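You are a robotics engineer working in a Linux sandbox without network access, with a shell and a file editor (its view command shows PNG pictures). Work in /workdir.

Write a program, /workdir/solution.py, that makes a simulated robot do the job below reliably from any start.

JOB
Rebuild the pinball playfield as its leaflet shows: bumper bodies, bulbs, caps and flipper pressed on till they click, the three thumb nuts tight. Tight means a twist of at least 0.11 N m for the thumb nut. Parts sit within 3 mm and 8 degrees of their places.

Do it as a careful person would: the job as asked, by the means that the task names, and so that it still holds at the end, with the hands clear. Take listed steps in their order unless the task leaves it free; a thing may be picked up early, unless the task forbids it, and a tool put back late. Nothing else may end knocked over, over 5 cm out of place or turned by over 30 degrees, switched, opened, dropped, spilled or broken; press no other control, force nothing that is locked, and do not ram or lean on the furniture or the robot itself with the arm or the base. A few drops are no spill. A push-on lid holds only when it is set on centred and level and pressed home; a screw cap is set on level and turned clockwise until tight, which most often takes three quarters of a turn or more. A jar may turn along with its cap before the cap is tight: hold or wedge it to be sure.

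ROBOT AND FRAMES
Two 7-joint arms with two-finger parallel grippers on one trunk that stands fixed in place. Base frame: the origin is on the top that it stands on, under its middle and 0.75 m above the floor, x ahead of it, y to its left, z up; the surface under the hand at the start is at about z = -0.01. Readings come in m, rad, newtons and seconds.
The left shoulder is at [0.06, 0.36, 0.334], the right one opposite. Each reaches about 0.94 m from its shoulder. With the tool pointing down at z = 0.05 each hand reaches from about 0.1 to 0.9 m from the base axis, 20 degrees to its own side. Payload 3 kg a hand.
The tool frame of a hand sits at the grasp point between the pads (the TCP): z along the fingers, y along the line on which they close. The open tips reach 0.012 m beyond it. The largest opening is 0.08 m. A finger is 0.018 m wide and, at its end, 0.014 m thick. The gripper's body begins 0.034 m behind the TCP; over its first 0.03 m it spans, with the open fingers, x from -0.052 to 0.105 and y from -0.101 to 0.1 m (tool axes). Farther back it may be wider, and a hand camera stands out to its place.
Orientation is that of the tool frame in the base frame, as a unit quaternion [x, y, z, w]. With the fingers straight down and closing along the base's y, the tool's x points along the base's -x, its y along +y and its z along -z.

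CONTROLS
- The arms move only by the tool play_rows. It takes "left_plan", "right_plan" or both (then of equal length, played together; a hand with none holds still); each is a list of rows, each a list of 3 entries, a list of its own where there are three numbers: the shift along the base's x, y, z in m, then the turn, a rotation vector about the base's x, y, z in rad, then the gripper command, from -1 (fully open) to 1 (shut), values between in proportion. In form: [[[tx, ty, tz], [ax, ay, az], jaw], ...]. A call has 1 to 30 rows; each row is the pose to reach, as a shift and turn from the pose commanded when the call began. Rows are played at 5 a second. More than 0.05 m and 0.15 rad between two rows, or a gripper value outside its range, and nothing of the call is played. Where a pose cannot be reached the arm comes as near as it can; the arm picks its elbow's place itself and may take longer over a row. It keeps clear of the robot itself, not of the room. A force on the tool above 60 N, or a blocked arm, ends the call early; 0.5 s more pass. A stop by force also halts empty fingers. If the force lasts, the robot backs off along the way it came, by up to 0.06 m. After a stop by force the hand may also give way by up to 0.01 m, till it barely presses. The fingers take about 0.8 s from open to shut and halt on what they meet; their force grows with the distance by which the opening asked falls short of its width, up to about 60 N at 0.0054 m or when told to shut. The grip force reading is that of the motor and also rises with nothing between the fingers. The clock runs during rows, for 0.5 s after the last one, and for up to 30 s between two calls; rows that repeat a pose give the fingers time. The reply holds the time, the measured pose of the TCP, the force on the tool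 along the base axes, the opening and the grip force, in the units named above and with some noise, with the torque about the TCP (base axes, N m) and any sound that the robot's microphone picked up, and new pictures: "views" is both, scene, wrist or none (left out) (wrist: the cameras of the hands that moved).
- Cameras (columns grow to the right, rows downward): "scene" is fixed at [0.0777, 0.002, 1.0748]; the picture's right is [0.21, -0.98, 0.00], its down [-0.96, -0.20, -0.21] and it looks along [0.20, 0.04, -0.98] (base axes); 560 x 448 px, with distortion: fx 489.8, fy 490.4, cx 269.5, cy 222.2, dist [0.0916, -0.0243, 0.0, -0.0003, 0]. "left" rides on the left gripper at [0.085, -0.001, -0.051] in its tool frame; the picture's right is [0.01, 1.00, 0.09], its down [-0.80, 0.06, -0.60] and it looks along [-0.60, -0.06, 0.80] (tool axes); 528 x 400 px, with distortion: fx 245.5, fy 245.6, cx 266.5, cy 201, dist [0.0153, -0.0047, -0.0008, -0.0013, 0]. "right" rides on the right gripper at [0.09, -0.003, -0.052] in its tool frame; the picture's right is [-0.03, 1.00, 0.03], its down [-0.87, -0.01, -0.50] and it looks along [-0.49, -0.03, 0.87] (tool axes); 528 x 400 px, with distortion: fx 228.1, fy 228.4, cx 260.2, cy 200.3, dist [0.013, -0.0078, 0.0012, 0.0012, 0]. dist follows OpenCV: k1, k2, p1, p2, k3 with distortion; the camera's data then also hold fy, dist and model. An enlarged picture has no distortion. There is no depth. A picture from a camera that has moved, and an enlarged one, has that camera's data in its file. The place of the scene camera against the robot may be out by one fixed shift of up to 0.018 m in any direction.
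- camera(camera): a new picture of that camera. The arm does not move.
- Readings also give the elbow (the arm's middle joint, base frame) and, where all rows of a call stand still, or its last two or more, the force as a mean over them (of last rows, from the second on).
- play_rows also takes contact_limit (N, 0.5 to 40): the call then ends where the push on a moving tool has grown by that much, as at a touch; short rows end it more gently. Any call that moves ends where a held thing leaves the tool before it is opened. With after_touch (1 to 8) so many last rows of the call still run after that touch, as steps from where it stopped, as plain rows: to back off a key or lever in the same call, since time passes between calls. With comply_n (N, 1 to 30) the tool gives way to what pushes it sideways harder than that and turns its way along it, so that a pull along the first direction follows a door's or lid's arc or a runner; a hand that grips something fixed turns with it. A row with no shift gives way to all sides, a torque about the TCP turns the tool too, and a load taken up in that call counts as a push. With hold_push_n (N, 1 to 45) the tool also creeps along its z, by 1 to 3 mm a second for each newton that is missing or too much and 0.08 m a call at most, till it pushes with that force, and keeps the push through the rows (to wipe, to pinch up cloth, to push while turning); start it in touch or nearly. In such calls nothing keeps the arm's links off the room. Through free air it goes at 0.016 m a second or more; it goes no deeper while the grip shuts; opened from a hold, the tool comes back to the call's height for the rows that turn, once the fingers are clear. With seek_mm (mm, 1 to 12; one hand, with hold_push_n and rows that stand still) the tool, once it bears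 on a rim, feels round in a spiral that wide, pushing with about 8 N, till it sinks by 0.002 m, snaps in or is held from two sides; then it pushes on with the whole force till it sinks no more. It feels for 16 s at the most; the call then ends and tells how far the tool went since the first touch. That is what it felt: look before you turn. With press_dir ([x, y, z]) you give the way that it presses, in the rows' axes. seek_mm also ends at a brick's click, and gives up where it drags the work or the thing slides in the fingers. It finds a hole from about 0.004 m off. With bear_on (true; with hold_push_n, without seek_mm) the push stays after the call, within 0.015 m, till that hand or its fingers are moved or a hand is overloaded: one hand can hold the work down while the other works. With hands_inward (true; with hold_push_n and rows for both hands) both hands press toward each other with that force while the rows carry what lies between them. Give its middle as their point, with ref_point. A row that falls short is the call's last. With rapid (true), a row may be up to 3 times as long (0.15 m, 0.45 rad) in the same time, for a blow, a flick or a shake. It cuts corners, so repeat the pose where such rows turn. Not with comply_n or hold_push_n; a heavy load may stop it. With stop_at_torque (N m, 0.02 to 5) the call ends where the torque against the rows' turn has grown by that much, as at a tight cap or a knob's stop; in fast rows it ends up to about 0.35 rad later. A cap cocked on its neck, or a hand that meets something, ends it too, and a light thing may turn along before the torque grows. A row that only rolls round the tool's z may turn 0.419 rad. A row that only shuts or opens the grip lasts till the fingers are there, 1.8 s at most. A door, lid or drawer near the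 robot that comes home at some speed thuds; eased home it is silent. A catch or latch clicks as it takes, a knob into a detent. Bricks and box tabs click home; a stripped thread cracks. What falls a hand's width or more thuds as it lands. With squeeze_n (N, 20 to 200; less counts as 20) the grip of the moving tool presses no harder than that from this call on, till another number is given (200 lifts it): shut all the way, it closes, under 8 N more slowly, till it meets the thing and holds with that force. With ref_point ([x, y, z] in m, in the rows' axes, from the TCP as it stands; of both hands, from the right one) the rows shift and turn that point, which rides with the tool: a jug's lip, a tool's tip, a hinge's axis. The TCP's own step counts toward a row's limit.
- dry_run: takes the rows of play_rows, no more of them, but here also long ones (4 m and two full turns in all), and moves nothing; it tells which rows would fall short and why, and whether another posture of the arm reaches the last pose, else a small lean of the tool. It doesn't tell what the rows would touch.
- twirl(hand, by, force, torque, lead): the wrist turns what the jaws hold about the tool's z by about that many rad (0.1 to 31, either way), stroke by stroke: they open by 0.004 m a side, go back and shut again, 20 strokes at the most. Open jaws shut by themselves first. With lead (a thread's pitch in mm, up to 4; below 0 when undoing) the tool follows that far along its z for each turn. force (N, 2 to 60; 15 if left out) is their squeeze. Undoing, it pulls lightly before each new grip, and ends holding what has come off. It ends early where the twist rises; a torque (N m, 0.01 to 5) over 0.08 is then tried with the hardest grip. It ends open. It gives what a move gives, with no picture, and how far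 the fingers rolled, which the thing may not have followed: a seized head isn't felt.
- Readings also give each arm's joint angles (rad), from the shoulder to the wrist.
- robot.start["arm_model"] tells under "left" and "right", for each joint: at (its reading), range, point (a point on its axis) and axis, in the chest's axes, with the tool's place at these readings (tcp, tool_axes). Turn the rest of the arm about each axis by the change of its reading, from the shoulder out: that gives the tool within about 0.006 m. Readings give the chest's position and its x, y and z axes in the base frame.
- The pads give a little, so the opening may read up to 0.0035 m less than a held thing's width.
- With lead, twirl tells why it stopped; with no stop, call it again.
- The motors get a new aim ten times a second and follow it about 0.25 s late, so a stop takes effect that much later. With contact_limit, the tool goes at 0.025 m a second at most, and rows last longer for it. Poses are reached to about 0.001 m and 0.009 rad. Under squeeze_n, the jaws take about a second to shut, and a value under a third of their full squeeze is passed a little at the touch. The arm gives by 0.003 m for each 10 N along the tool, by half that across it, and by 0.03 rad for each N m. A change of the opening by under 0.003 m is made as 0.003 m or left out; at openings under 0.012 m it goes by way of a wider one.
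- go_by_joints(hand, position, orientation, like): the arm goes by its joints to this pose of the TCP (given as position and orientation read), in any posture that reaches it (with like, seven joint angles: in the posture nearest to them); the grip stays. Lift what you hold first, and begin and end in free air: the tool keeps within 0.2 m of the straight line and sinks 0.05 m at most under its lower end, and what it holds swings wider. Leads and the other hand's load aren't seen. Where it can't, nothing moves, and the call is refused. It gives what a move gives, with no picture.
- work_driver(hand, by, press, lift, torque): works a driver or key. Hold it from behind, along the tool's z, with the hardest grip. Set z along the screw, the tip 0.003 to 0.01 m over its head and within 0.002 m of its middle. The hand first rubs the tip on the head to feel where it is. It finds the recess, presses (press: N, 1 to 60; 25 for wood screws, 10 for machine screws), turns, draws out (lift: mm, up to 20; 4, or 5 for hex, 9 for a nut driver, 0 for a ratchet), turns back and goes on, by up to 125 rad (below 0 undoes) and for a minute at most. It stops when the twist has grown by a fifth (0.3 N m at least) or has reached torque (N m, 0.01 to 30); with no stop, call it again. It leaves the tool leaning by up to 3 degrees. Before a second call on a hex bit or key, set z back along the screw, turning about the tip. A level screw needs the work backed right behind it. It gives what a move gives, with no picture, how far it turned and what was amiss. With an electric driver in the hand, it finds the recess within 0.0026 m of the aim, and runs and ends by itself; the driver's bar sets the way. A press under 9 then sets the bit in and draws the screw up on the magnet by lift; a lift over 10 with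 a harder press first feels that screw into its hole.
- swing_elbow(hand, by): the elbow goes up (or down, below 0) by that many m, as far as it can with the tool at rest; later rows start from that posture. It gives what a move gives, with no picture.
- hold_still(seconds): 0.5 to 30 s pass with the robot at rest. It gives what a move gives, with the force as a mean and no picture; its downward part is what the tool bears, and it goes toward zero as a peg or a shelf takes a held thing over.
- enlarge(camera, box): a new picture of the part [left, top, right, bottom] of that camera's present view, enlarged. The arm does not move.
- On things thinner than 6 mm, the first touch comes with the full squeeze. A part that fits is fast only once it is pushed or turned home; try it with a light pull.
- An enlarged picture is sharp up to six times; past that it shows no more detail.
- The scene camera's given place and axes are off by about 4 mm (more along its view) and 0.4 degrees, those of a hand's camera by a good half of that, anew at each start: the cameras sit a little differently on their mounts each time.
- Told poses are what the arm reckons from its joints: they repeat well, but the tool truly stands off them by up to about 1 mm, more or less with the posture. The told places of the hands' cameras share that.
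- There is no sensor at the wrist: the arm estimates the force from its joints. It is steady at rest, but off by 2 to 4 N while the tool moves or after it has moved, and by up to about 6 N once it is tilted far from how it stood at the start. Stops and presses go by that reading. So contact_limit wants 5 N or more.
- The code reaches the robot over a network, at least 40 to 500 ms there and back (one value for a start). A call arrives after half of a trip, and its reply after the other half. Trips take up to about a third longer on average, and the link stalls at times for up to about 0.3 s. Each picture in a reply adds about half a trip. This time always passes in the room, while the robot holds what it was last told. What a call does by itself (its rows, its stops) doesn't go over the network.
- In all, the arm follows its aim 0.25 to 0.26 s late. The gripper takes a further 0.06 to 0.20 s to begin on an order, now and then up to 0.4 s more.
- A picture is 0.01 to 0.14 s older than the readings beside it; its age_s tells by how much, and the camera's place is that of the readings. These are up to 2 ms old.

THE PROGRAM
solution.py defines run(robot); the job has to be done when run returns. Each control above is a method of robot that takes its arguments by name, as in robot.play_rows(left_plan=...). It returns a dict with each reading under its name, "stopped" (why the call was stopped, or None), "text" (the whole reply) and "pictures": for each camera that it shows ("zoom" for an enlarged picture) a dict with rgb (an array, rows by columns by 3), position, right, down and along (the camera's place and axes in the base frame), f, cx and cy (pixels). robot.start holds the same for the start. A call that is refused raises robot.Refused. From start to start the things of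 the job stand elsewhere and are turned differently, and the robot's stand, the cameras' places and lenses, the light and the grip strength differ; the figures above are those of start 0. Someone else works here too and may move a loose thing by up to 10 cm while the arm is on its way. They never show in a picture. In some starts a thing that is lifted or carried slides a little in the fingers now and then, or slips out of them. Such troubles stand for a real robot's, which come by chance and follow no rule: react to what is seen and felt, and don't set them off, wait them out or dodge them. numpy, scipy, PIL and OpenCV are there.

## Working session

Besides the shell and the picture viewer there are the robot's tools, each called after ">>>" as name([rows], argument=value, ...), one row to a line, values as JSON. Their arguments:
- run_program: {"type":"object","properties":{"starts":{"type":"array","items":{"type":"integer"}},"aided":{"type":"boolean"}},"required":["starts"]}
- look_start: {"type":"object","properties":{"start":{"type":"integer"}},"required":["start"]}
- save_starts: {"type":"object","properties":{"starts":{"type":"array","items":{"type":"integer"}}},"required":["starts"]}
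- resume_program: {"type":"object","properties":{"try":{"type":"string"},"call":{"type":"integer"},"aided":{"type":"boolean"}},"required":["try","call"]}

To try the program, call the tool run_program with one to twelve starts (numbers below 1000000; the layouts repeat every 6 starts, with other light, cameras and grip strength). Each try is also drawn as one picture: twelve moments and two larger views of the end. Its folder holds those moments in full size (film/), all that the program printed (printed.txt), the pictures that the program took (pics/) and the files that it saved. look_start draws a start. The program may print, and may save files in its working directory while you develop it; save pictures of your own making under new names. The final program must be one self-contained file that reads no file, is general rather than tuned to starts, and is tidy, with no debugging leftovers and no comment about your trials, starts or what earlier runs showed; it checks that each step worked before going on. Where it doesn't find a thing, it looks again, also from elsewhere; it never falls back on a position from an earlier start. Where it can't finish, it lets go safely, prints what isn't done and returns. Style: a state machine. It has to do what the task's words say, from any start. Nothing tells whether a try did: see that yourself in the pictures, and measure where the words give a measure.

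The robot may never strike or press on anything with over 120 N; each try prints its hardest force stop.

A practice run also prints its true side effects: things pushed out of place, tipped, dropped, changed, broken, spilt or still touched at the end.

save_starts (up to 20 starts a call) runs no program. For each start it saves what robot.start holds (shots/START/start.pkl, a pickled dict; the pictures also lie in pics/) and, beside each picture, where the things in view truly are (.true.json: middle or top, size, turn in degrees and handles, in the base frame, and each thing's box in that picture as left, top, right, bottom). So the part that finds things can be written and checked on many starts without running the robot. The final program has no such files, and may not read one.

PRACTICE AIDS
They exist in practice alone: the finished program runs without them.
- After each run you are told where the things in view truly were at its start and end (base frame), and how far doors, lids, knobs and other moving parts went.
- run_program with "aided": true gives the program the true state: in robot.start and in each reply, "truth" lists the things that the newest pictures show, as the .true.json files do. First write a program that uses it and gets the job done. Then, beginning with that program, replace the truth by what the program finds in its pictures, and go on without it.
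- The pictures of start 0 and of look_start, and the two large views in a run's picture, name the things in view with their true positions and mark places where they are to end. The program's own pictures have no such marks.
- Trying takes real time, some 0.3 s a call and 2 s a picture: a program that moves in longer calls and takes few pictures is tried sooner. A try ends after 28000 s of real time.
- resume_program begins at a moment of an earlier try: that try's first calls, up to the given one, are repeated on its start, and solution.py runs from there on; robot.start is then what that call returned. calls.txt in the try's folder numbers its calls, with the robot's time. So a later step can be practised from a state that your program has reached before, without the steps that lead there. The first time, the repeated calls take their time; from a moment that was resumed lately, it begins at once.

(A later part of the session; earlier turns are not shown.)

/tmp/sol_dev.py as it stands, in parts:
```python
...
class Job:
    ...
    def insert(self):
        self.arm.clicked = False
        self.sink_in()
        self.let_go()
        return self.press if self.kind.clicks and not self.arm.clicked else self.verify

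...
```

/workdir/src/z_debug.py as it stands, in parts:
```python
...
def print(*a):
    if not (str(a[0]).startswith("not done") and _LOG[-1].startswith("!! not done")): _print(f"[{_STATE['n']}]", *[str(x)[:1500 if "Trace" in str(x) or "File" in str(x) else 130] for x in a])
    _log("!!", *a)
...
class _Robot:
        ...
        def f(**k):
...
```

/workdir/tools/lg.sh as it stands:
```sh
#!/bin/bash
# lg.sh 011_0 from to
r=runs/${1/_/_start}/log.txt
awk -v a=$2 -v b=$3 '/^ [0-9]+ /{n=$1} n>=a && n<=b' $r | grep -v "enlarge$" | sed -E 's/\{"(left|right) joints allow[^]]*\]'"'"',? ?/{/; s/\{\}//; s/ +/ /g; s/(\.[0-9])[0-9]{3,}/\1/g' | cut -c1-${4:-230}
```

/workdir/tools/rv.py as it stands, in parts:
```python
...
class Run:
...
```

```bash
cd /workdir && for s in 22 24 28; do n=$(grep "passed its limit" runs/018_start$s/log.txt | awk '{print $1}'); echo "-- $s"; tools/lg.sh 018_$s $((n-2)) $((n+1)) 190; done; echo "-- 20"; n=$(grep "'pop" runs/018_start20/log.txt | awk '{print $1}'); tools/lg.sh 018_20 $((n-3)) $((n+3)) 190; echo "-- 26"; tools/lg.sh 018_26 87 88 190;  tools/lg.sh 018_26 150 160 190
```

```text
-- 22
 288 t459.7 play_ l (8, [0.0, 0.0, 0.0]) {'hold_push_n': 12, 'press_dir': [-0.0, 0.0, -1.0]} P [416.1, 128.1, 109.3] F [-3.6, 0.7, 12.5] w 0.0 
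 289 t462.2 play_ l (8, [0.0, 0.0, 0.0]) {'hold_push_n': 28, 'press_dir': [-0.1, 0.1, -0.9]} P [417.1, 127.7, 109.0] F [-3.4, 0.4, 28.9] w 0.0 
 290 t464.8 play_ l (8, [0.0, 0.0, 0.0]) {'hold_push_n': 45, 'press_dir': [-0.1, 0.1, -0.9]} P [416.4, 128.2, 108.5] F [-2.5, -1.1, 1.2] w 0.0 {'heard': 'snap'} STOP stopped in row 8 (left h
 291 t466.2 play_ l (3, [0.0, 0.0, 20.0]) P [416.1, 127.9, 127.5] F [-1.5, -0.1, 0.0] w 0.0 
-- 24
 314 t424.5 play_ l (8, [0.0, 0.0, 0.0]) {'hold_push_n': 12, 'press_dir': [-0.0, 0.0, -1.0]} P [444.5, 25.5, 103.9] F [-1.7, 1.6, 13.0] w 0.0 
 315 t426.8 play_ l (8, [0.0, 0.0, 0.0]) {'hold_push_n': 28, 'press_dir': [-0.1, 0.1, -0.9]} P [445.3, 25.0, 103.2] F [0.5, 0.8, 27.4] w 0.0 
 316 t428.1 play_ l (8, [0.0, 0.0, 0.0]) {'hold_push_n': 45, 'press_dir': [-0.1, 0.1, -0.9]} P [445.5, 24.6, 103.2] F [-0.8, -0.3, 0.6] w 0.2 {'heard': 'snap'} STOP stopped in row 3 (left ha
 317 t429.3 play_ l (3, [0.0, 0.0, 20.0]) P [445.6, 24.4, 122.2] F [-0.5, -0.7, -0.3] w 0.0 
-- 28
 449 t618.5 play_ r (3, [-0.6, -0.7, -4.9]) P [380.5, -52.0, 95.7] F [1.3, 1.0, 1.2] w 14.8 
 450 t619.3 play_ r (1, [0.1, -0.3, -1.7]) P [380.6, -52.6, 94.3] F [0.7, -0.4, 0.6] w 14.8 
 off [ 0.26 0.12 38.22 -0.07 0.02 -0.01]
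== insert green post at (107, 12) (after call 450)
== sink_in green post at (107, 12) (after call 450)
 451 t622.9 play_ r (14, [0.0, 0.3, -40.2]) {'contact_limit': 8} P [381.0, -51.8, 56.1] F [-0.4, 1.5, 1.1] w 14.8 STOP stopped in row 14 (right hand): the force on the tool passed its limit 
 452 t625.1 play_ r (8, [0.0, 0.0, 0.0]) {'hold_push_n': 12, 'press_dir': [-0.0, -0.0, -1.0]} P [381.1, -51.6, 56.1] F [-2.7, -1.3, 12.9] w 14.8 
 off [-0.89 0.1 0.02 -0.07 0.1 0.13]
-- 20
 fit#101 playfield 0.93 [354.49 63.79 39.44 -79.39 0.01 0.02] d [ 0.01 -0.27 0.01 0.01 -0.02 -0.01]
 376 t537.6 play_ l (3, [0.0, -0.4, -4.1]) P [384.0, 148.5, 118.6] F [0.3, 0.6, 0.7] w 57.6 
 377 t538.4 play_ l (1, [-0.3, 0.0, -1.6]) P [384.1, 148.9, 117.1] F [0.0, 0.3, 0.7] w 57.6 
 off [-0.4 0.24 8.43 0.1 -0.32 -0.02]
== insert red cap at (-75, 42) (after call 377)
== sink_in red cap at (-75, 42) (after call 377)
 378 t540.0 play_ l (4, [-0.4, -0.4, -10.4]) {'contact_limit': 8} P [383.3, 148.9, 109.5] F [1.1, 0.3, 0.2] w 57.6 {'heard': 'pop'} STOP stopped in row 4 (left hand): contact
 379 t542.2 play_ l (8, [0.0, 0.0, 0.0]) {'hold_push_n': 12, 'press_dir': [-0.0, 0.0, -1.0]} P [383.9, 148.6, 109.1] F [0.5, 0.9, 4.8] w 57.6 
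 off [-0.17 0.12 0.43 0.1 0.03 -0.11]
 380 t543.9 play_ l (2, [0.0, 0.0, 0.0]) P [384.0, 148.5, 109.1] F [0.6, -0.1, -0.5] w 63.6 {'heard': 'snap'} 
 381 t545.1 play_ l (3, [0.0, 0.0, 25.0]) P [383.5, 148.8, 132.8] F [0.4, 0.4, 0.6] w 63.6 
== verify red cap at (-75, 42) (after call 381)
-- 26
 87 t156.1 play_ r (10, [1.2, 0.2, -112.0]) P [267.1, 253.0, 35.0] F [-0.3, 0.1, 0.6] w 43.9 
 fit#48 skirt 0.04 [256.82 251.08 -1.89 -58.8 -0.04 -0.19] d [-0.83 -0.53 -0.05 -0.03 0.06 -0.14]
!! approach: the skirt is not where it was
== recover yellow skirt at (-75, 42) (after call 88)
 150 t231.5 play_ r (2, [-0.6, -0.4, -6.8]) {'contact_limit': 9} P [188.9, 355.3, 21.0] F [0.2, 1.1, 0.7] w 44.7 
 151 t233.1 play_ r (2, [0.0, 0.0, 0.0]) {'squeeze_n': 200} P [189.0, 355.4, 21.3] F [0.3, 1.0, 0.9] w 29.6 
 152 t234.8 play_ r (4, [0.0, 0.0, 18.0]) {'contact_limit': 40} P [188.8, 355.7, 38.8] F [1.2, 1.2, -1.3] w 29.6 
 153 t235.8 play_ r (1, [0.0, 0.0, 0.0]) P [188.8, 355.7, 38.8] F [1.2, 1.1, -1.4] w 29.6 
== carry yellow skirt at (17, 52) (after call 153)
 154 t237.3 play_ r (21, [99.8, -235.7, 118.4]) P [189.1, 355.6, 153.0] F [1.2, 0.6, -0.4] w 0.0 STOP stopped in row 3 (right hand): the held thing left the tool; the commanded pose is now t
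!! carry: the skirt has slipped out of the fingers
== recover yellow skirt at (17, 52) (after call 154)
 155 t238.3 play_ r (1, [0.0, 0.0, 0.0]) P [189.1, 355.6, 152.9] F [1.0, 0.7, -0.3] w 0.0 
== look_again yellow skirt at (17, 52) (after call 155)
 156 dry right hand would fall short: row 5, 6 (row 5: the arm would meet the other arm; short by 0.018 m and 0.105 rad; no clear posture reaches the last pose from here; it does with the to
 157 dry every row is in reach
 158 t241.1 play_ r (6, [63.4, -8.6, 104.9]) P [252.1, 347.2, 258.0] F [0.3, 0.5, -1.1] w 79.8 
 fit#61 skirt 0.05 [180.82 365.06 130.59 32.83 0.18 0.12] d [-0.45 1.59 0.02 0.02 0.01 -1.42]
```

```bash
cd /workdir && python3 tools/st.py 018 name=cap | sed 's/hand [^)]*)//'; grep -n "^37[89]\|^380" runs/018_start20/calls.txt | cut -c1-300; n=$(grep "== insert red cap" runs/018_start25/log.txt | awk '{print $NF}' | tr -d ')'); tools/lg.sh 018_25 $((n+1)) $((n+5)) 190
```

```text
17 cap 304  snap12 sin(-.1 .1 -.2) seat .98(.1 -.3 -.5 0 -.1 -.1)
17 cap 329  snap12 sin(0 .2 -.5) seat .99(-.1 0 -.5 0 .1 -.1)
18 cap 333  sin(.2 .9 .5) snap28 seat .97(.1 -.2 0 0 0 -.1)
18 cap 367  sin(.3 .5 1.3) snap28 seat .97(-.3 .3 .2 0 .1 .2)
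19 cap 454  sin(-.1 .5 1.1) snap seat .98(.1 .2 .9 0 0 -.1)
19 cap 487  sin(-.1 -.8 1.8) snap28 seat .99(-.1 -.2 -.1 0 0 -.1)
20 cap 360  pop sin(-.2 .1 .4) snap seat .98(.2 .8 .5 0 0 -.1)
20 cap 383  sin(-.2 .4 .7) snap28 seat .94(-.1 -.1 -.1 0 .1 -.1)
21 cap 315  sin(.2 .4 .8) snap12 seat .97(-.1 .1 -.1 0 0 -.1)
21 cap 347  sin(-.2 .4 .5) snap28 seat .96(0 -.3 -.3 0 .2 0)
22 cap 330  snap12 sin(-.2 -.1 -.1) seat .97(-.1 .1 -.4 0 .1 -.1)
22 cap 355  sin(-.2 1.0 .8) snap28 seat .98(-.1 0 -.2 0 .2 -.1)
23 cap 334  sin(.2 .5 .7) snap28 seat .96(-.4 -.3 -.2 0 -.2 .2)
23 cap 367  sin(.3 .1 .6) snap45 seat .99(-.1 -.1 -.3 0 .1 0)
24 cap 320  sin(-.1 .5 .9) snap28 seat .96(.1 -.2 -.2 0 .1 0)
24 cap 355  sin(0 .3 .7) snap28 seat .98(.2 -.1 -.3 0 .1 .1)
25 cap 339  snap sin(-.1 .1 -.3) seat .97(-.1 -.1 -.1 0 0 -.1)
25 cap 363  snap12 sin(-.3 .2 -.4) seat .99(-.3 -.2 -.2 0 .1 -.1)
26 cap 359  snap12 sin(.1 0 -.3) seat .98(-.2 -.2 -.5 0 0 -.1)
26 cap 383  snap12 sin(-.1 .1 -.2) seat .95(-.1 .1 -.2 0 .1 0)
27 cap 330  sin(-.1 .5 .7) snap28 seat .98(-.4 -.1 -.3 0 0 -.1)
27 cap 366  snap12 sin(.1 -.2 -.5) seat .98(0 -.1 -.3 0 0 0)
28 cap 311  sin(.2 .6 .4) snap28 seat .99(0 .1 -.3 0 0 -.2)
28 cap 344  sin(-.2 .5 .7) snap28 seat .98(-.1 0 -.6 0 0 -.1)
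378:378 540.0 s play_rows
379:379 542.2 s play_rows
380:380 543.9 s play_rows
 357 t476.6 play_ l (4, [-0.7, -0.6, -9.7]) {'contact_limit': 8} P [409.7, 111.1, 93.7] F [0.1, 0.3, 2.1] w 50.6 {'heard': 'snap'} STOP stopped in row 4 (left hand): contact
 358 t478.8 play_ l (8, [0.0, 0.0, 0.0]) {'hold_push_n': 12, 'press_dir': [-0.0, 0.0, -1.0]} P [409.8, 111.0, 93.7] F [-3.3, 3.0, 12.6] w 50.6 
 off [-0.14 0.08 -0.32 0.34 0.09 -0.07]
 359 t479.5 play_ l (1, [0.0, 0.0, 2.6]) P [409.8, 111.0, 93.7] F [-1.4, 1.5, 5.8] w 50.6 
 360 t481.1 play_ l (2, [0.0, 0.0, 0.0]) P [409.7, 111.0, 93.6] F [-0.5, 0.6, 1.4] w 57.6 
 361 t482.2 play_ l (3, [0.0, 0.0, 25.0]) P [409.6, 111.1, 117.9] F [-0.7, -0.6, 0.4] w 57.6 
== verify red cap at (-75, 42) (after call 361)
```

```bash
cd /workdir && n=$(grep "== insert red cap" runs/018_start19/log.txt | awk '{print $NF}' | tr -d ')'); tools/lg.sh 018_19 $((n+1)) $((n+5)) 190; grep "^== " runs/018_start19/log.txt | grep -B1 -A1 find_part | cut -c1-80; grep "missing" runs/018_*/log.txt | sed 's/runs.018_start//; s/.log.txt: *//' | tr '\n' ' '; echo; tools/lg.sh 018_19 655 700 170 | grep -v "^== \(recover\|choose\)"
```

```text
 472 t485.6 play_ l (4, [-0.8, 0.7, -10.1]) {'contact_limit': 8} P [410.9, 110.3, 96.1] F [0.1, -0.3, 2.9] w 50.8 STOP stopped in row 4 (left hand): contact
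 473 t487.7 play_ l (8, [0.0, 0.0, 0.0]) {'hold_push_n': 12, 'press_dir': [-0.0, 0.0, -1.0]} P [411.1, 110.2, 95.9] F [0.6, 0.6, 10.7] w 50.8 
 off [-0.11 0.48 1.14 -0.35 -0.02 -0.12]
 474 t488.5 play_ l (1, [0.0, 0.0, 2.0]) P [411.1, 110.4, 95.9] F [0.2, -0.7, 7.7] w 50.8 
 475 t489.2 play_ l (1, [0.0, 0.0, 1.1]) P [410.6, 110.6, 96.1] F [-0.8, -1.0, 3.0] w 50.8 
 476 t490.4 play_ l (2, [0.0, 0.0, 0.0]) P [410.5, 110.6, 95.6] F [-0.5, 1.1, 1.8] w 56.8 
== choose white bulb at (17, 52) (after call 290)
== find_part white bulb at (17, 52) (after call 290)
== choose white bulb at (17, 52) (after call 427)
17missing [] 18missing [] 19missing [('bulb', 'white')] 20missing [] 21missing [] 22missing [('bulb', 'white')] 23missing [('cap', 'red')] 24missing [] 25missing [] 26missing [('cap', 'red')] 27missing [] 28missing [] 
 655 t712.9 play_ r (1, [0.0, 0.0, 2.6]) P [296.3, -19.4, 55.6] F [-2.0, -0.8, 3.8] w 12.9 
 656 t714.1 play_ r (2, [0.0, 0.0, 0.0]) P [296.7, -19.6, 54.5] F [-1.9, 0.1, 0.0] w 20.1 
 657 t715.2 play_ r (3, [0.0, 0.0, 25.0]) P [295.9, -20.3, 79.3] F [1.3, -1.9, 0.8] w 20.1 
== verify green post at (70, -72) (after call 657)
 fit#246 post 0.71 [ 296.05 -18.15 31.33 -153.55 0.04 0. ] d [-0.07 0.05 -0.4 0.01 -0. 0. ]
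 seated [ 0.04 -0.08 -0.4 -0. 0.01 -0.01]
 659 t721.3 play_ r (21, [144.9, -517.3, 280.7]) P [440.6, -537.3, 360.4] F [-0.4, -0.8, 0.1] w 20.1 
 660 dry every row is in reach
 plan 19.5 left DRAG [ 311.34 -137.66 14.38 -93.53 -0. 0. ] [ 236.49 -133.04 14.38 -93.53 -0. 0. ] cpu 1.0
== approach orange shield at (88, -30) (after call 660)
 661 t727.0 play_ l (22, [-128.9, -674.9, -229.8]) P [311.2, -138.6, 130.2] F [-0.9, 0.7, 1.9] w 0.0 
 fit#247 shield 0.96 [ 313.57 -135.28 -1.53 -101.44 -12.09 2.37] d [ 0.19 -0.75 0.16 -1.92 0.17 0.69]
 663 t729.6 play_ l (9, [-1.3, 0.8, -98.7]) P [310.3, -137.3, 31.4] F [-2.6, 0.2, 3.5] w 0.0 
 fit#248 shield 0.96 [ 313.59 -135.16 0.54 -101.65 -10.53 1.76] d [ 0.3 1.92 2.24 -0.28 0.44 0.36]
 665 t730.6 play_ l (1, [-0.4, -0.9, -6.0]) P [309.6, -138.3, 25.2] F [0.3, 1.0, 3.0] w 0.0 
== drag orange shield at (88, -30) (after call 665)
 666 t732.1 play_ l (5, [1.7, 0.6, -14.8]) {'contact_limit': 6} P [310.8, -138.0, 18.0] F [-1.6, 0.9, 3.5] w 0.0 STOP stopped in row 5 (left hand): contact
 667 t734.3 play_ l (8, [0.0, 0.0, 0.0]) {'hold_push_n': 10, 'press_dir': [-0.0, 0.0, -1.0]} P [310.8, -138.1, 17.8] F [-2.9, 3.5, 10.5] w 0.0 
 668 t739.9 play_ l (25, [-73.3, 5.2, 0.0]) {'hold_push_n': 10} P [239.1, -133.7, 9.8] F [3.2, 1.8, 9.6] w 0.0 
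 669 t740.6 play_ l (1, [0.0, 0.0, 1.7]) P [237.3, -133.0, 9.6] F [1.2, -0.8, 5.7] w 0.0 
 670 t742.0 play_ l (4, [0.0, 0.0, 30.0]) P [237.9, -132.6, 38.4] F [-1.1, -0.3, 0.0] w 0.0 
== look_again orange shield at (88, -30) (after call 670)
 671 dry every row is in reach
 672 t744.3 play_ l (8, [26.5, -22.2, 210.4]) P [263.7, -154.9, 249.4] F [-1.7, 1.1, 2.0] w 79.9 
 fit#249 shield 0.66 [ 251.61 -130.56 -0.6 -100.91 -11.04 1.36] d [ 6.41 -2.46 1.1 -0.7 0.92 1.03]
 fit#250 nut 0.94 [ 198.93 -124.6 -5.83 -91.57 -0.1 0.03] d [-1.22 -0.88 -0.01 -0.07 -0.01 0. ]
 fit#251 nut 0.96 [246.86 -13.41 -5.79 -91.06 -0.02 -0.13] d [ 0.06 -0.01 -0.02 -0.02 0.08 -0. ]
 677 dry every row is in reach
 plan 11.8 left DRAG [ 247.93 -133.64 15.58 -93.53 -0. 0. ] [ 262.9 -134.57 15.58 -93.53 -0. 0. ] cpu 1.6
== approach orange shield at (88, -30) (after call 677)
 678 t749.6 play_ l (7, [-15.8, 21.3, -119.6]) P [247.8, -133.4, 129.9] F [-0.8, 1.8, 2.4] w 0.0 
 fit#252 shield 0.96 [ 253.75 -132.2 -6.39 -100.43 -0.56 0.5 ] d [ 0.27 -3.74 -5.84 10.45 -1.1 0.38]
!! approach: the shield is not where it was
 680 t750.6 play_ l (1, [0.0, 0.0, 0.0]) P [247.8, -133.4, 130.0] F [-0.8, 1.8, 2.5] w 0.0 
== look_again orange shield at (88, -30) (after call 680)
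 681 dry every row is in reach
 682 t753.5 play_ l (7, [30.6, -23.3, 118.8]) P [278.4, -157.3, 248.4] F [-0.9, 0.3, 2.8] w 79.9 
 fit#253 shield 0.98 [ 253.95 -132.3 -7.3 -100.66 -1.46 0.7 ] d [ 0.2 -0.07 -0.9 -0.92 -0.03 -0.22]
 fit#254 nut 0.92 [ 198.85 -124.43 -5.84 -91.57 -0.13 0.04] d [ 0. -0.09 -0.01 -0.04 -0.01 0. ]
 fit#255 nut 0.95 [246.83 -13.27 -5.76 -91.06 0.02 0.03] d [ 0.05 -0.08 0.03 0.04 -0.16 0. ]
 687 dry every row is in reach
 plan 16.9 left DRAG [ 250.21 -136.03 8.23 -153.53 0. 0. ] [ 251.13 -121.06 8.23 -153.53 0. 0. ] cpu 1.6
== approach orange shield at (88, -30) (after call 687)
 688 t760.3 play_ l (15, [-28.2, 21.3, -118.6]) P [250.6, -136.2, 129.3] F [0.1, -0.3, 1.8] w 0.0 
 fit#256 shield 0.94 [ 253.37 -131.99 -6.4 -100.63 0.04 0.32] d [-0.57 0.26 0.9 1.55 0.1 0.02]
 690 t763.2 play_ l (10, [-0.9, 0.1, -110.0]) P [250.0, -135.7, 19.5] F [0.6, 1.6, 3.1] w 0.0 
 fit#257 shield 0.92 [ 252.92 -131.63 -5.87 -100.74 -0.15 -0.03] d [-1.02 0.62 1.43 1.42 0.47 -0.09]
 692 t764.2 play_ l (1, [-0.7, -0.0, -6.8]) P [249.3, -135.6, 13.1] F [-0.3, 0.3, 2.7] w 0.0 
== drag orange shield at (88, -30) (after call 692)
 693 t765.4 play_ l (3, [0.9, -0.4, -8.9]) {'contact_limit': 6} P [249.2, -135.5, 9.7] F [-1.4, 0.6, 1.2] w 0.0 STOP stopped in row 3 (left hand): contact
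 694 t767.5 play_ l (8, [0.0, 0.0, 0.0]) {'hold_push_n': 10, 'press_dir': [-0.0, 0.0, -1.0]} P [249.3, -135.7, 9.5] F [-2.2, 3.8, 9.9] w 0.0 
 695 t769.1 play_ l (5, [2.0, 14.3, 0.0]) {'hold_push_n': 10} P [251.3, -124.0, 9.7] F [-2.6, -2.5, 12.0] w 0.0 
 696 t769.9 play_ l (1, [0.0, 0.0, 2.4]) P [251.3, -122.7, 9.7] F [-2.3, -1.5, 3.4] w 0.0 
 697 t771.2 play_ l (4, [0.0, 0.0, 30.0]) P [251.5, -121.6, 38.3] F [-1.2, -0.5, 1.9] w 0.0 
== look_again orange shield at (88, -30) (after call 697)
 698 dry every row is in reach
 699 t774.4 play_ l (12, [-31.1, 6.2, 210.5]) P [220.7, -115.2, 249.5] F [-1.3, -0.1, 0.7] w 79.9 
 fit#258 shield 0.97 [ 255.28 -119.44 -6.64 -100.39 -0.15 0.34] d [-0.3 0.19 0.65 1.36 0.12 0.26]
```

```bash
cd /workdir && tools/lg.sh 018_23 637 646 170 | grep -v "^== \(recover\|choose\)"; echo; tools/lg.sh 018_25 686 706 250 | grep -v "^== \(recover\|choose\)"; python3 tools/st.py 018_25 name=nut,shield | cut -c1-250
```

```text
 fit#157 nut 0.91 [322.36 -96.15 64.85 -79.36 0.19 0.38] d [ 0.61 0.27 -1. 0.26 -0.28 0. ]
 seated [-0.18 0.68 -1. 0. 0.21 0.32]
 638 dry every row is in reach
 plan 30.2 left SET DOWN [253.51 -79.02 6.12 176.17 29.95 -0.13] [ 311.79 89.3 49.17 -139.37 30. 0. ] cpu 1.2
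== approach brass nut at (70, -72) (after call 638)
 639 t1158.1 play_ l (12, [-68.6, 16.7, 36.4]) P [253.6, -79.7, 139.6] F [-1.1, 0.2, 0.4] w 32.6 
 fit#158 nut 0.95 [262.7 -78.52 -10.02 -93.76 0.11 -0.05] d [ 0.06 0.05 -0.02 0. 0.01 0. ]
 641 t1161.0 play_ l (10, [0.1, 1.7, -113.5]) P [253.5, -78.2, 25.5] F [-2.8, 0.1, 2.4] w 32.6 
 fit#159 nut 0.33 [262.95 -78.92 -10.01 -93.76 0.09 -0.04] d [ 0. 0.04 -0.01 -0.02 0. -0. ]
!! approach: the nut is not where it was
 643 t1163.9 play_ l (10, [0.0, 0.0, 114.3]) P [253.1, -78.1, 140.0] F [-3.7, -0.3, -0.6] w 32.6 
== look_again brass nut at (70, -72) (after call 643)
 644 dry every row is in reach
 645 t1166.7 play_ l (8, [-22.5, 13.4, 103.0]) P [231.0, -64.5, 243.0] F [-1.1, 2.7, -0.6] w 79.9 
 fit#160 nut 0.95 [262.32 -78.81 -10.01 -93.76 -0.03 0.04] d [ 0.23 -0.06 0.01 -0.15 -0.09 0. ]

 686 t1036.8 play_ r (3, [0.2, 0.2, -12.3]) {'contact_limit': 9} P [129.2, 3.9, 8.9] F [0.7, 1.7, 1.2] w 29.2 
 687 t1037.9 play_ r (2, [0.0, 0.0, 0.0]) {'squeeze_n': 200} P [128.9, 3.8, 8.8] F [0.6, 1.7, 0.4] w 14.6 
 688 t1039.3 play_ r (4, [0.0, 0.0, 18.0]) {'contact_limit': 40} P [130.0, 3.4, 27.5] F [1.1, 1.1, -0.8] w 14.6 
 689 t1040.0 play_ r (1, [0.0, 0.0, 0.0]) P [129.7, 3.5, 27.4] F [1.3, 1.1, -0.5] w 14.6 
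== carry brass nut at (107, -52) (after call 689)
 690 t1042.9 play_ r (11, [182.5, -56.8, 104.9]) P [311.5, -53.6, 132.1] F [1.2, 2.0, 0.9] w 14.6 
 fit#182 nut 0.92 [ -0.16 0.24 -14.81 105.03 0.39 -0.29] d [ 0.02 0.25 -0.12 -0.12 -0.29 0. ]
 held True [-0.02 0.25 0.12 0.12 -0.29 -0. ]
== align brass nut at (107, -52) (after call 691)
 692 t1044.7 play_ r (3, [0.8, 0.5, -31.4]) P [312.5, -52.8, 100.8] F [1.5, 1.8, 0.9] w 14.6 
 693 t1046.1 play_ r (4, [-0.2, -0.3, -12.1]) {'contact_limit': 8} P [312.3, -52.8, 88.3] F [0.6, 1.0, 1.7] w 14.6 
 fit#183 nut 0.91 [ -0.63 0.36 -14.26 105.04 0.09 0.17] d [-0.82 -0.25 0.43 0.04 0.23 0. ]
 held True [-0.02 0.08 -0.3 -0.05 0.3 0. ]
 fit#184 playfield 0.92 [367.01 42.62 31.4 -93.62 0.05 -0.03] d [ 0.23 -0.47 -0. 0.05 0.03 -0.09]
 696 t1048.0 play_ r (3, [0.2, -0.7, -4.0]) P [312.7, -53.8, 84.6] F [0.9, 1.4, 2.0] w 14.6 
 697 t1049.0 play_ r (2, [-0.2, 0.3, -2.3]) P [312.2, -53.0, 82.8] F [0.8, 0.9, 1.2] w 14.6 
 off [-0.25 -0.54 8.99 -0.02 0.12 0.06]
== start_thread brass nut at (107, -52) (after call 697)
 698 t1050.3 play_ r (7, [0.3, -0.5, -9.0]) {'contact_limit': 6} P [312.4, -53.4, 78.6] F [-1.1, 1.2, 1.4] w 14.6 STOP stopped in row 4 (right hand): contact
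 699 t1052.5 play_ r (8, [0.0, 0.0, 0.0]) {'hold_push_n': 5, 'press_dir': [-0.0, -0.0, -1.0]} P [312.4, -53.4, 78.6] F [-1.4, 0.1, 5.0] w 14.6 
 off [-0.02 -0.15 4.79 -0.12 0.12 0.06]
== tighten brass nut at (107, -52) (after call 699)
 700 t1115.4 twirl r {'by': 24, 'force': 20, 'torque': 0.16, 'lead': 1.0} P [312.7, -53.7, 74.7] F [0.7, 0.9, 1.2] w 25.2 {'fingers rolled': '18.85', 'strokes': '7'} 
 701 t1182.7 twirl r {'by': 24, 'force': 20, 'torque': 0.16, 'lead': 1.0} P [312.6, -53.8, 71.2] F [1.3, 2.0, 1.9] w 25.2 {'fingers rolled': '13.614', 'strokes': '7'} 
 702 t1242.1 twirl r {'by': 24, 'force': 20, 'torque': 0.16, 'lead': 1.0} P [313.3, -53.2, 76.6] F [0.8, 1.2, 3.3] w 79.6 {'fingers rolled': '7.016', 'strokes': '4'} STOP the force on the tool changed by as much as was asked; the commanded pose is no
 703 t1243.2 play_ r (3, [0.0, 0.0, 25.0]) P [312.8, -53.7, 101.7] F [0.5, 2.4, 0.0] w 79.6 
!! tighten: the nut did not come tight
 704 t1244.4 play_ r (3, [0.0, 0.0, 27.9]) P [312.5, -53.8, 129.0] F [0.9, 1.4, 1.5] w 79.6 
== look_again brass nut at (107, -52) (after call 704)
 705 dry every row is in reach
 706 t1246.4 play_ r (7, [37.1, 44.6, 128.2]) P [350.1, -9.0, 257.7] F [1.6, 2.1, 0.7] w 79.6 
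25 shield 536
25 shield 552 !approach: the shield is not where it
25 shield 561
25 shield 578
25 shield 594 !grip: the fingers did not get the shi
25 shield 612
25 shield 628 hand .82(-.2 0 -.3 .2 .4 -.1) sin(.8 0 -.3) seat .79(.6 -.2 .2 .1 -.2 .3)
25 nut 652 hand .85(.2 -.2 -.2 .1 .3 0) sta(.2 .2 5.0) seat .89(-.2 .4 .2 0 -.2 .1)
25 nut 680 hand .92(0 .2 .1 .1 -.3 0) sta(0 -.1 4.8) !tighten: the nut did not come tight
25 nut 711 !approach: the nut is not where it was
25 nut 720 !approach: the nut is not where it was
25 nut 732 !approach: the nut is not where it was
25 nut 743 !grip: the fingers did not get the nut
25 nut 760 hand .81(.1 .3 .3 0 .4 0) sin(-.6 .2 -.4)
25 nut 779 hand .84(.1 .2 .1 0 -.3 0) sta(.6 1.0 11.7) !tighten: the nut did not come tight
25 nut 811 hand .89(-.2 -.3 -.2 .1 .1 0) sta(.4 .1 11.9) !tighten: the nut did not come tight !look_again: the left hand did not arr !finish: the left hand did not arrive
```

```bash
cd /workdir && grep -h " twirl " runs/018_*/log.txt | sed -E "s/.* t([0-9.]+) twirl (.).* P \[[^,]*, [^,]*, ([0-9.]+)\].* w ([0-9.]+) .*rolled': '([0-9.]+)', 'strokes': '([0-9]+)'[^S]*(STOP.{0,50})?.*/\2 z\3 \5\/\6 \7/" | sed 's/STOP the twist.*/T/; s/STOP/\nSTOP/' | tr '\n' ';' | sed 's/T;/T\n/g' | paste - - ; grep " 702 " runs/018_start25/log.txt | cut -c150-600; grep " 843 \| 851 " runs/018_start25/log.txt | cut -c1-400; cd tools; python3 rv.py 018_23 159 159r 018_25 c707 c713 k=0.7 cols=4
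```

```text
l z85.3 18.151/7 ;l z84.4 15.708/6 ;l z84.1 3.648/4 T	l z84.5 20.944/7 ;l z83.2 15.708/6 ;l z82.8 0.733/2 T
l z84.5 18.151/7 ;l z84.4 15.708/6 ;l z83.7 3.648/4 T	l z74.5 19.024/7 ;l z72.9 18.85/7 ;l z72.4 5.253/4 T
l z76.5 18.85/7 ;l z74.8 18.85/7 ;l z74.3 5.69/4 T	l z75.9 17.279/7 ;l z74.8 18.85/7 ;l z75.0 7.487/5 T
l z87.9 20.595/7 ;l z86.7 11.083/6 T	l z88.9 18.85/7 ;l z87.9 12.654/7 T
l z88.3 20.769/7 ;l z87.8 11.083/6 T	l z78.9 18.85/7 ;l z77.4 15.708/6 ;l z76.7 5.69/5 T
l z78.4 18.675/7 ;l z76.2 18.85/7 ;l z75.5 3.229/4 T	l z78.2 19.548/7 ;l z76.4 15.708/6 ;l z75.8 5.69/4 T
l z78.8 19.548/7 ;l z77.0 15.708/6 ;l z75.9 7.487/5 T	l z78.8 18.85/7 ;l z76.7 15.708/6 ;l z75.4 8.831/5 T
r z79.8 20.42/7 ;r z77.8 15.708/6 ;r z76.3 7.034/5 T	l z80.5 18.151/7 ;l z77.6 14.259/7 T
l z82.5 20.944/7 ;l z77.9 16.912/8 T	l z76.3 18.675/7 ;l z77.3 15.708/6 ;l z77.4 8.831/5 T
l z75.8 18.85/7 ;l z75.6 15.708/6 ;l z76.7 8.814/5 T	l z76.7 20.42/7 ;l z77.3 15.708/6 ;l z77.5 7.47/5 T
l z78.0 19.024/7 ;l z78.9 15.708/6 ;l z79.1 5.69/4 T	r z74.7 18.85/7 ;r z71.2 13.614/7 ;r z76.6 7.016/4 ;STOP the force on the tool changed by as much as was a;r z85.7 16.581/6 ;r z85.9 18.85/7 ;r z85.2 15.533/6 ;r z84.7 18.85/7 ;r z84.1 15.708/6 ;l z85.8 19.199/7 ;l z86.4 15.708/6 ;l z86.7 18.675/7 ;l z88.6 15.708/6 ;l z90.6 15.708/6 ;l z89.2 20.595/7 ;l z88.6 11.537/6 T
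l z88.4 18.85/7 ;l z86.4 12.776/7 T	l z89.6 17.802/7 ;l z88.9 13.771/7 T
l z79.8 18.85/7 ;l z78.0 15.708/6 ;l z77.2 5.637/4 T	l z78.8 18.675/7 ;l z74.9 18.85/7 ;l z73.8 3.334/4 T
l z78.9 19.548/7 ;l z75.5 18.85/7 ;l z74.5 2.618/3 T	l z78.9 18.85/7 ;l z76.5 15.533/6 ;l z74.6 8.831/5 T
l z79.0 18.326/7 ;l z76.3 15.708/6 ;l z74.2 8.831/5 T	r z79.2 20.944/7 ;r z76.8 15.708/6 ;r z75.3 6.353/5 T
, 'strokes': '4'} STOP the force on the tool changed by as much as was asked; the commanded pose is now the measured one
 843 t2024.3 play_ l (24, [129.0, 585.1, 229.6])  P [401.4, 39.2, 171.6] F [-0.7, 2.0, -0.8] w 24.8 {'left hand out of reach, approached as far as the arm can': 'row 6 (row 6: joint 2, 7 at its end (1 is at the shoulder); short by 0.033 m and 0.052 rad)'} 
 851 t2026.4 play_ l (21, [39.6, 498.6, 188.4])  P [401.4, 40.5, 172.7] F [-0.9, 1.0, -0.3] w 24.8 {'left hand out of reach, approached as far as the arm can': 'row 2 (row 2: joint 2, 7 at its end (1 is at the shoulder); short by 0.029 m and 0.052 rad)'} 
```

View /tmp/v.png

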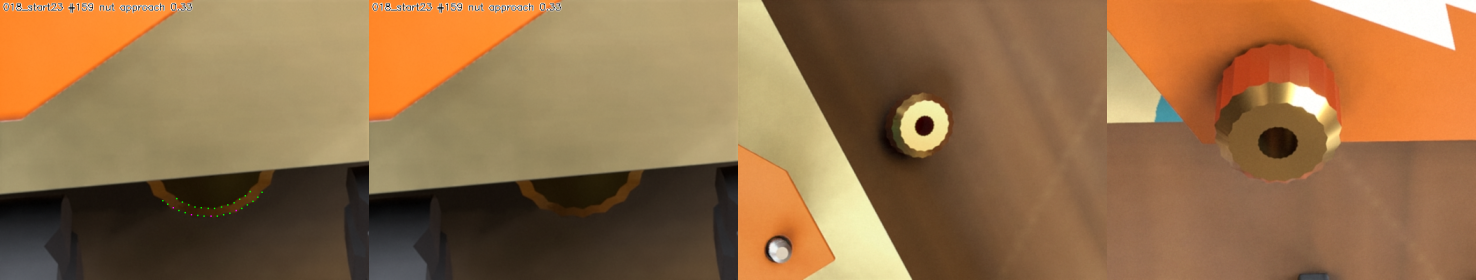

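```bash
cd /workdir && for s in 19 22; do grep "fit#.* bulb" runs/018_start$s/log.txt | head -3 | cut -c1-130; done; for s in 23 26; do awk '/== choose/{exit} /fit#.* (cap|body)/' runs/018_start$s/log.txt | cut -c1-70; echo; done; cat > /tmp/t.py <<'EOF'
import sys; sys.path.insert(0,'/workdir/tools')
from rv import *
import re
for r,name in (('26','flipper'),('28','skirt'),('20','skirt'),('27','bulb'),('28','bulb')):
    R=Run('018_start'+r)
    print(r,name,[ (i,f['state'],round(f['support'],2)) for i,f in enumerate(R.fits) if f['name']==name and f['state'] in('carry','align')])
EOF
python3 /tmp/t.py
```

```text
    fit#16 bulb 0.89 [ 419.07 -192.     11.1   -93.55    0.01   -0.01] d [ 0.05  0.15  0.08  0.01  0.01 -0.01]
    fit#18 bulb 0.40 [ 360.38 -322.94   -5.8   -93.24   -0.03   -0.02] d [ 0.12  0.93 -0.01 -0.03  0.02  0.3 ]
    fit#20 bulb 0.07 [ 364.56 -250.4    -5.79  -93.53   -0.     -0.  ] d [ 0.46 -0.1   0.    0.    0.    0.  ]
    fit#17 bulb 0.22 [ 344.59 -158.02   -8.35  -93.33    0.11    0.11] d [-2.12  1.59  0.03  0.1  -0.12 -1.82]
    fit#21 bulb 0.39 [ 272.   -242.02   -8.39  -92.15    0.2     0.27] d [ 0.55 -0.42 -0.01  0.19 -0.28 -0.64]
    fit#23 bulb 0.10 [ 122.6  -362.6    -8.39  -90.81    0.03    0.1 ] d [ 0.25  1.32 -0.02  0.03 -0.1   0.71]
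    fit#30 body 0.10 [292.69 380.36  -9.97 -94.62  -0.02   0.05] d [ 0
    fit#31 cap 0.14 [272.62 360.59  -9.89 -93.84   0.14   0.05] d [ 0.
    fit#35 body 0.90 [444.74 230.41 -10.07 -95.42   0.24   0.08] d [ 0
    fit#36 cap 0.49 [445.56 239.08  -9.22 -94.76   0.26   0.08] d [ 0.
    fit#37 cap 0.16 [509.59 184.42  -9.89 -94.94   0.02  -0.03] d [ 1.
    fit#38 cap 0.08 [407.7  442.31  -9.95 -96.1   -0.04  -0.01] d [ 0.
    fit#39 body 0.91 [448.99 316.06 -10.1  -94.86   0.17   0.11] d [-0
    fit#40 cap 0.51 [450.07 330.59  -9.38 -95.69   0.21   0.09] d [-0.
    fit#41 cap 0.20 [535.93 313.83  -9.8  -94.35   0.15  -0.09] d [-0.
    fit#42 cap 0.30 [523.27 200.31  -9.92 -96.65   0.08  -0.06] d [ 1.
    fit#43 cap 0.10 [534.74 401.95  -9.91 -94.22   0.02   0.04] d [ 1.
    fit#44 cap 0.11 [596.93 397.32  -9.85 -95.45  -0.     0.  ] d [-0.
    fit#45 cap 0.98 [535.64 319.71  -9.95 -92.83   0.19  -0.02] d [0.4

    fit#19 body 0.12 [ 357.89 -165.45   -1.53  -81.15    0.02    0.  ]
    fit#20 cap 0.12 [ 359.17 -166.34   -1.34  -84.29   -0.01    0.01] 
    fit#21 body 0.09 [ 392.83 -173.56   -1.46  -80.28    0.04    0.  ]
    fit#22 cap 0.10 [ 403.11 -182.42   -1.49  -74.86    0.11    0.05] 
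    fit#23 body 0.13 [ 355.2  -164.78   -1.53  -79.66    0.02   -0.  ]
    fit#24 cap 0.11 [ 361.59 -142.72   -1.31  -79.8     0.03   -0.04] 
    fit#38 body 0.86 [354.38 269.82  -1.6  -79.31   0.02   0.06] d [-0
    fit#39 cap 0.42 [354.25 276.15  -1.41 -76.11   0.     0.  ] d [-0.
    fit#40 cap 0.11 [431.17 270.64  -1.44 -79.33  -0.    -0.03] d [-0.
    fit#41 cap 0.27 [441.05 294.53  -1.3  -80.08  -0.     0.07] d [ 1.
    fit#42 cap 0.06 [240.33 476.89  -1.44 -80.39   0.    -0.01] d [-2.
    fit#43 body 0.91 [338.27 378.28  -1.66 -81.29   0.1    0.05] d [-0
    fit#44 cap 0.51 [337.12 391.24  -1.38 -78.98  -0.14   0.06] d [ 0.
    fit#45 cap 0.99 [442.26 427.7   -1.57 -76.45   0.06   0.03] d [-1.
    fit#46 cap 0.27 [440.83 294.66  -1.12 -79.22  -0.15   0.05] d [ 0.

26 flipper [(125, 'carry', np.float64(0.79)), (126, 'carry', np.float64(0.79)), (127, 'align', np.float64(0.79))]
28 skirt [(41, 'carry', np.float64(0.88)), (42, 'align', np.float64(0.88)), (47, 'carry', np.float64(0.79)), (48, 'align', np.float64(0.79))]
20 skirt [(48, 'carry', np.float64(0.85)), (49, 'align', np.float64(0.88)), (54, 'carry', np.float64(0.81)), (57, 'carry', np.float64(0.84)), (58, 'align', np.float64(0.87))]
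27 bulb [(83, 'carry', np.float64(0.89)), (84, 'align', np.float64(0.87)), (89, 'carry', np.float64(0.87)), (90, 'carry', np.float64(0.9)), (91, 'align', np.float64(0.88))]
28 bulb [(77, 'carry', np.float64(0.9)), (78, 'align', np.float64(0.92)), (83, 'carry', np.float64(0.82)), (84, 'align', np.float64(0.9))]
```

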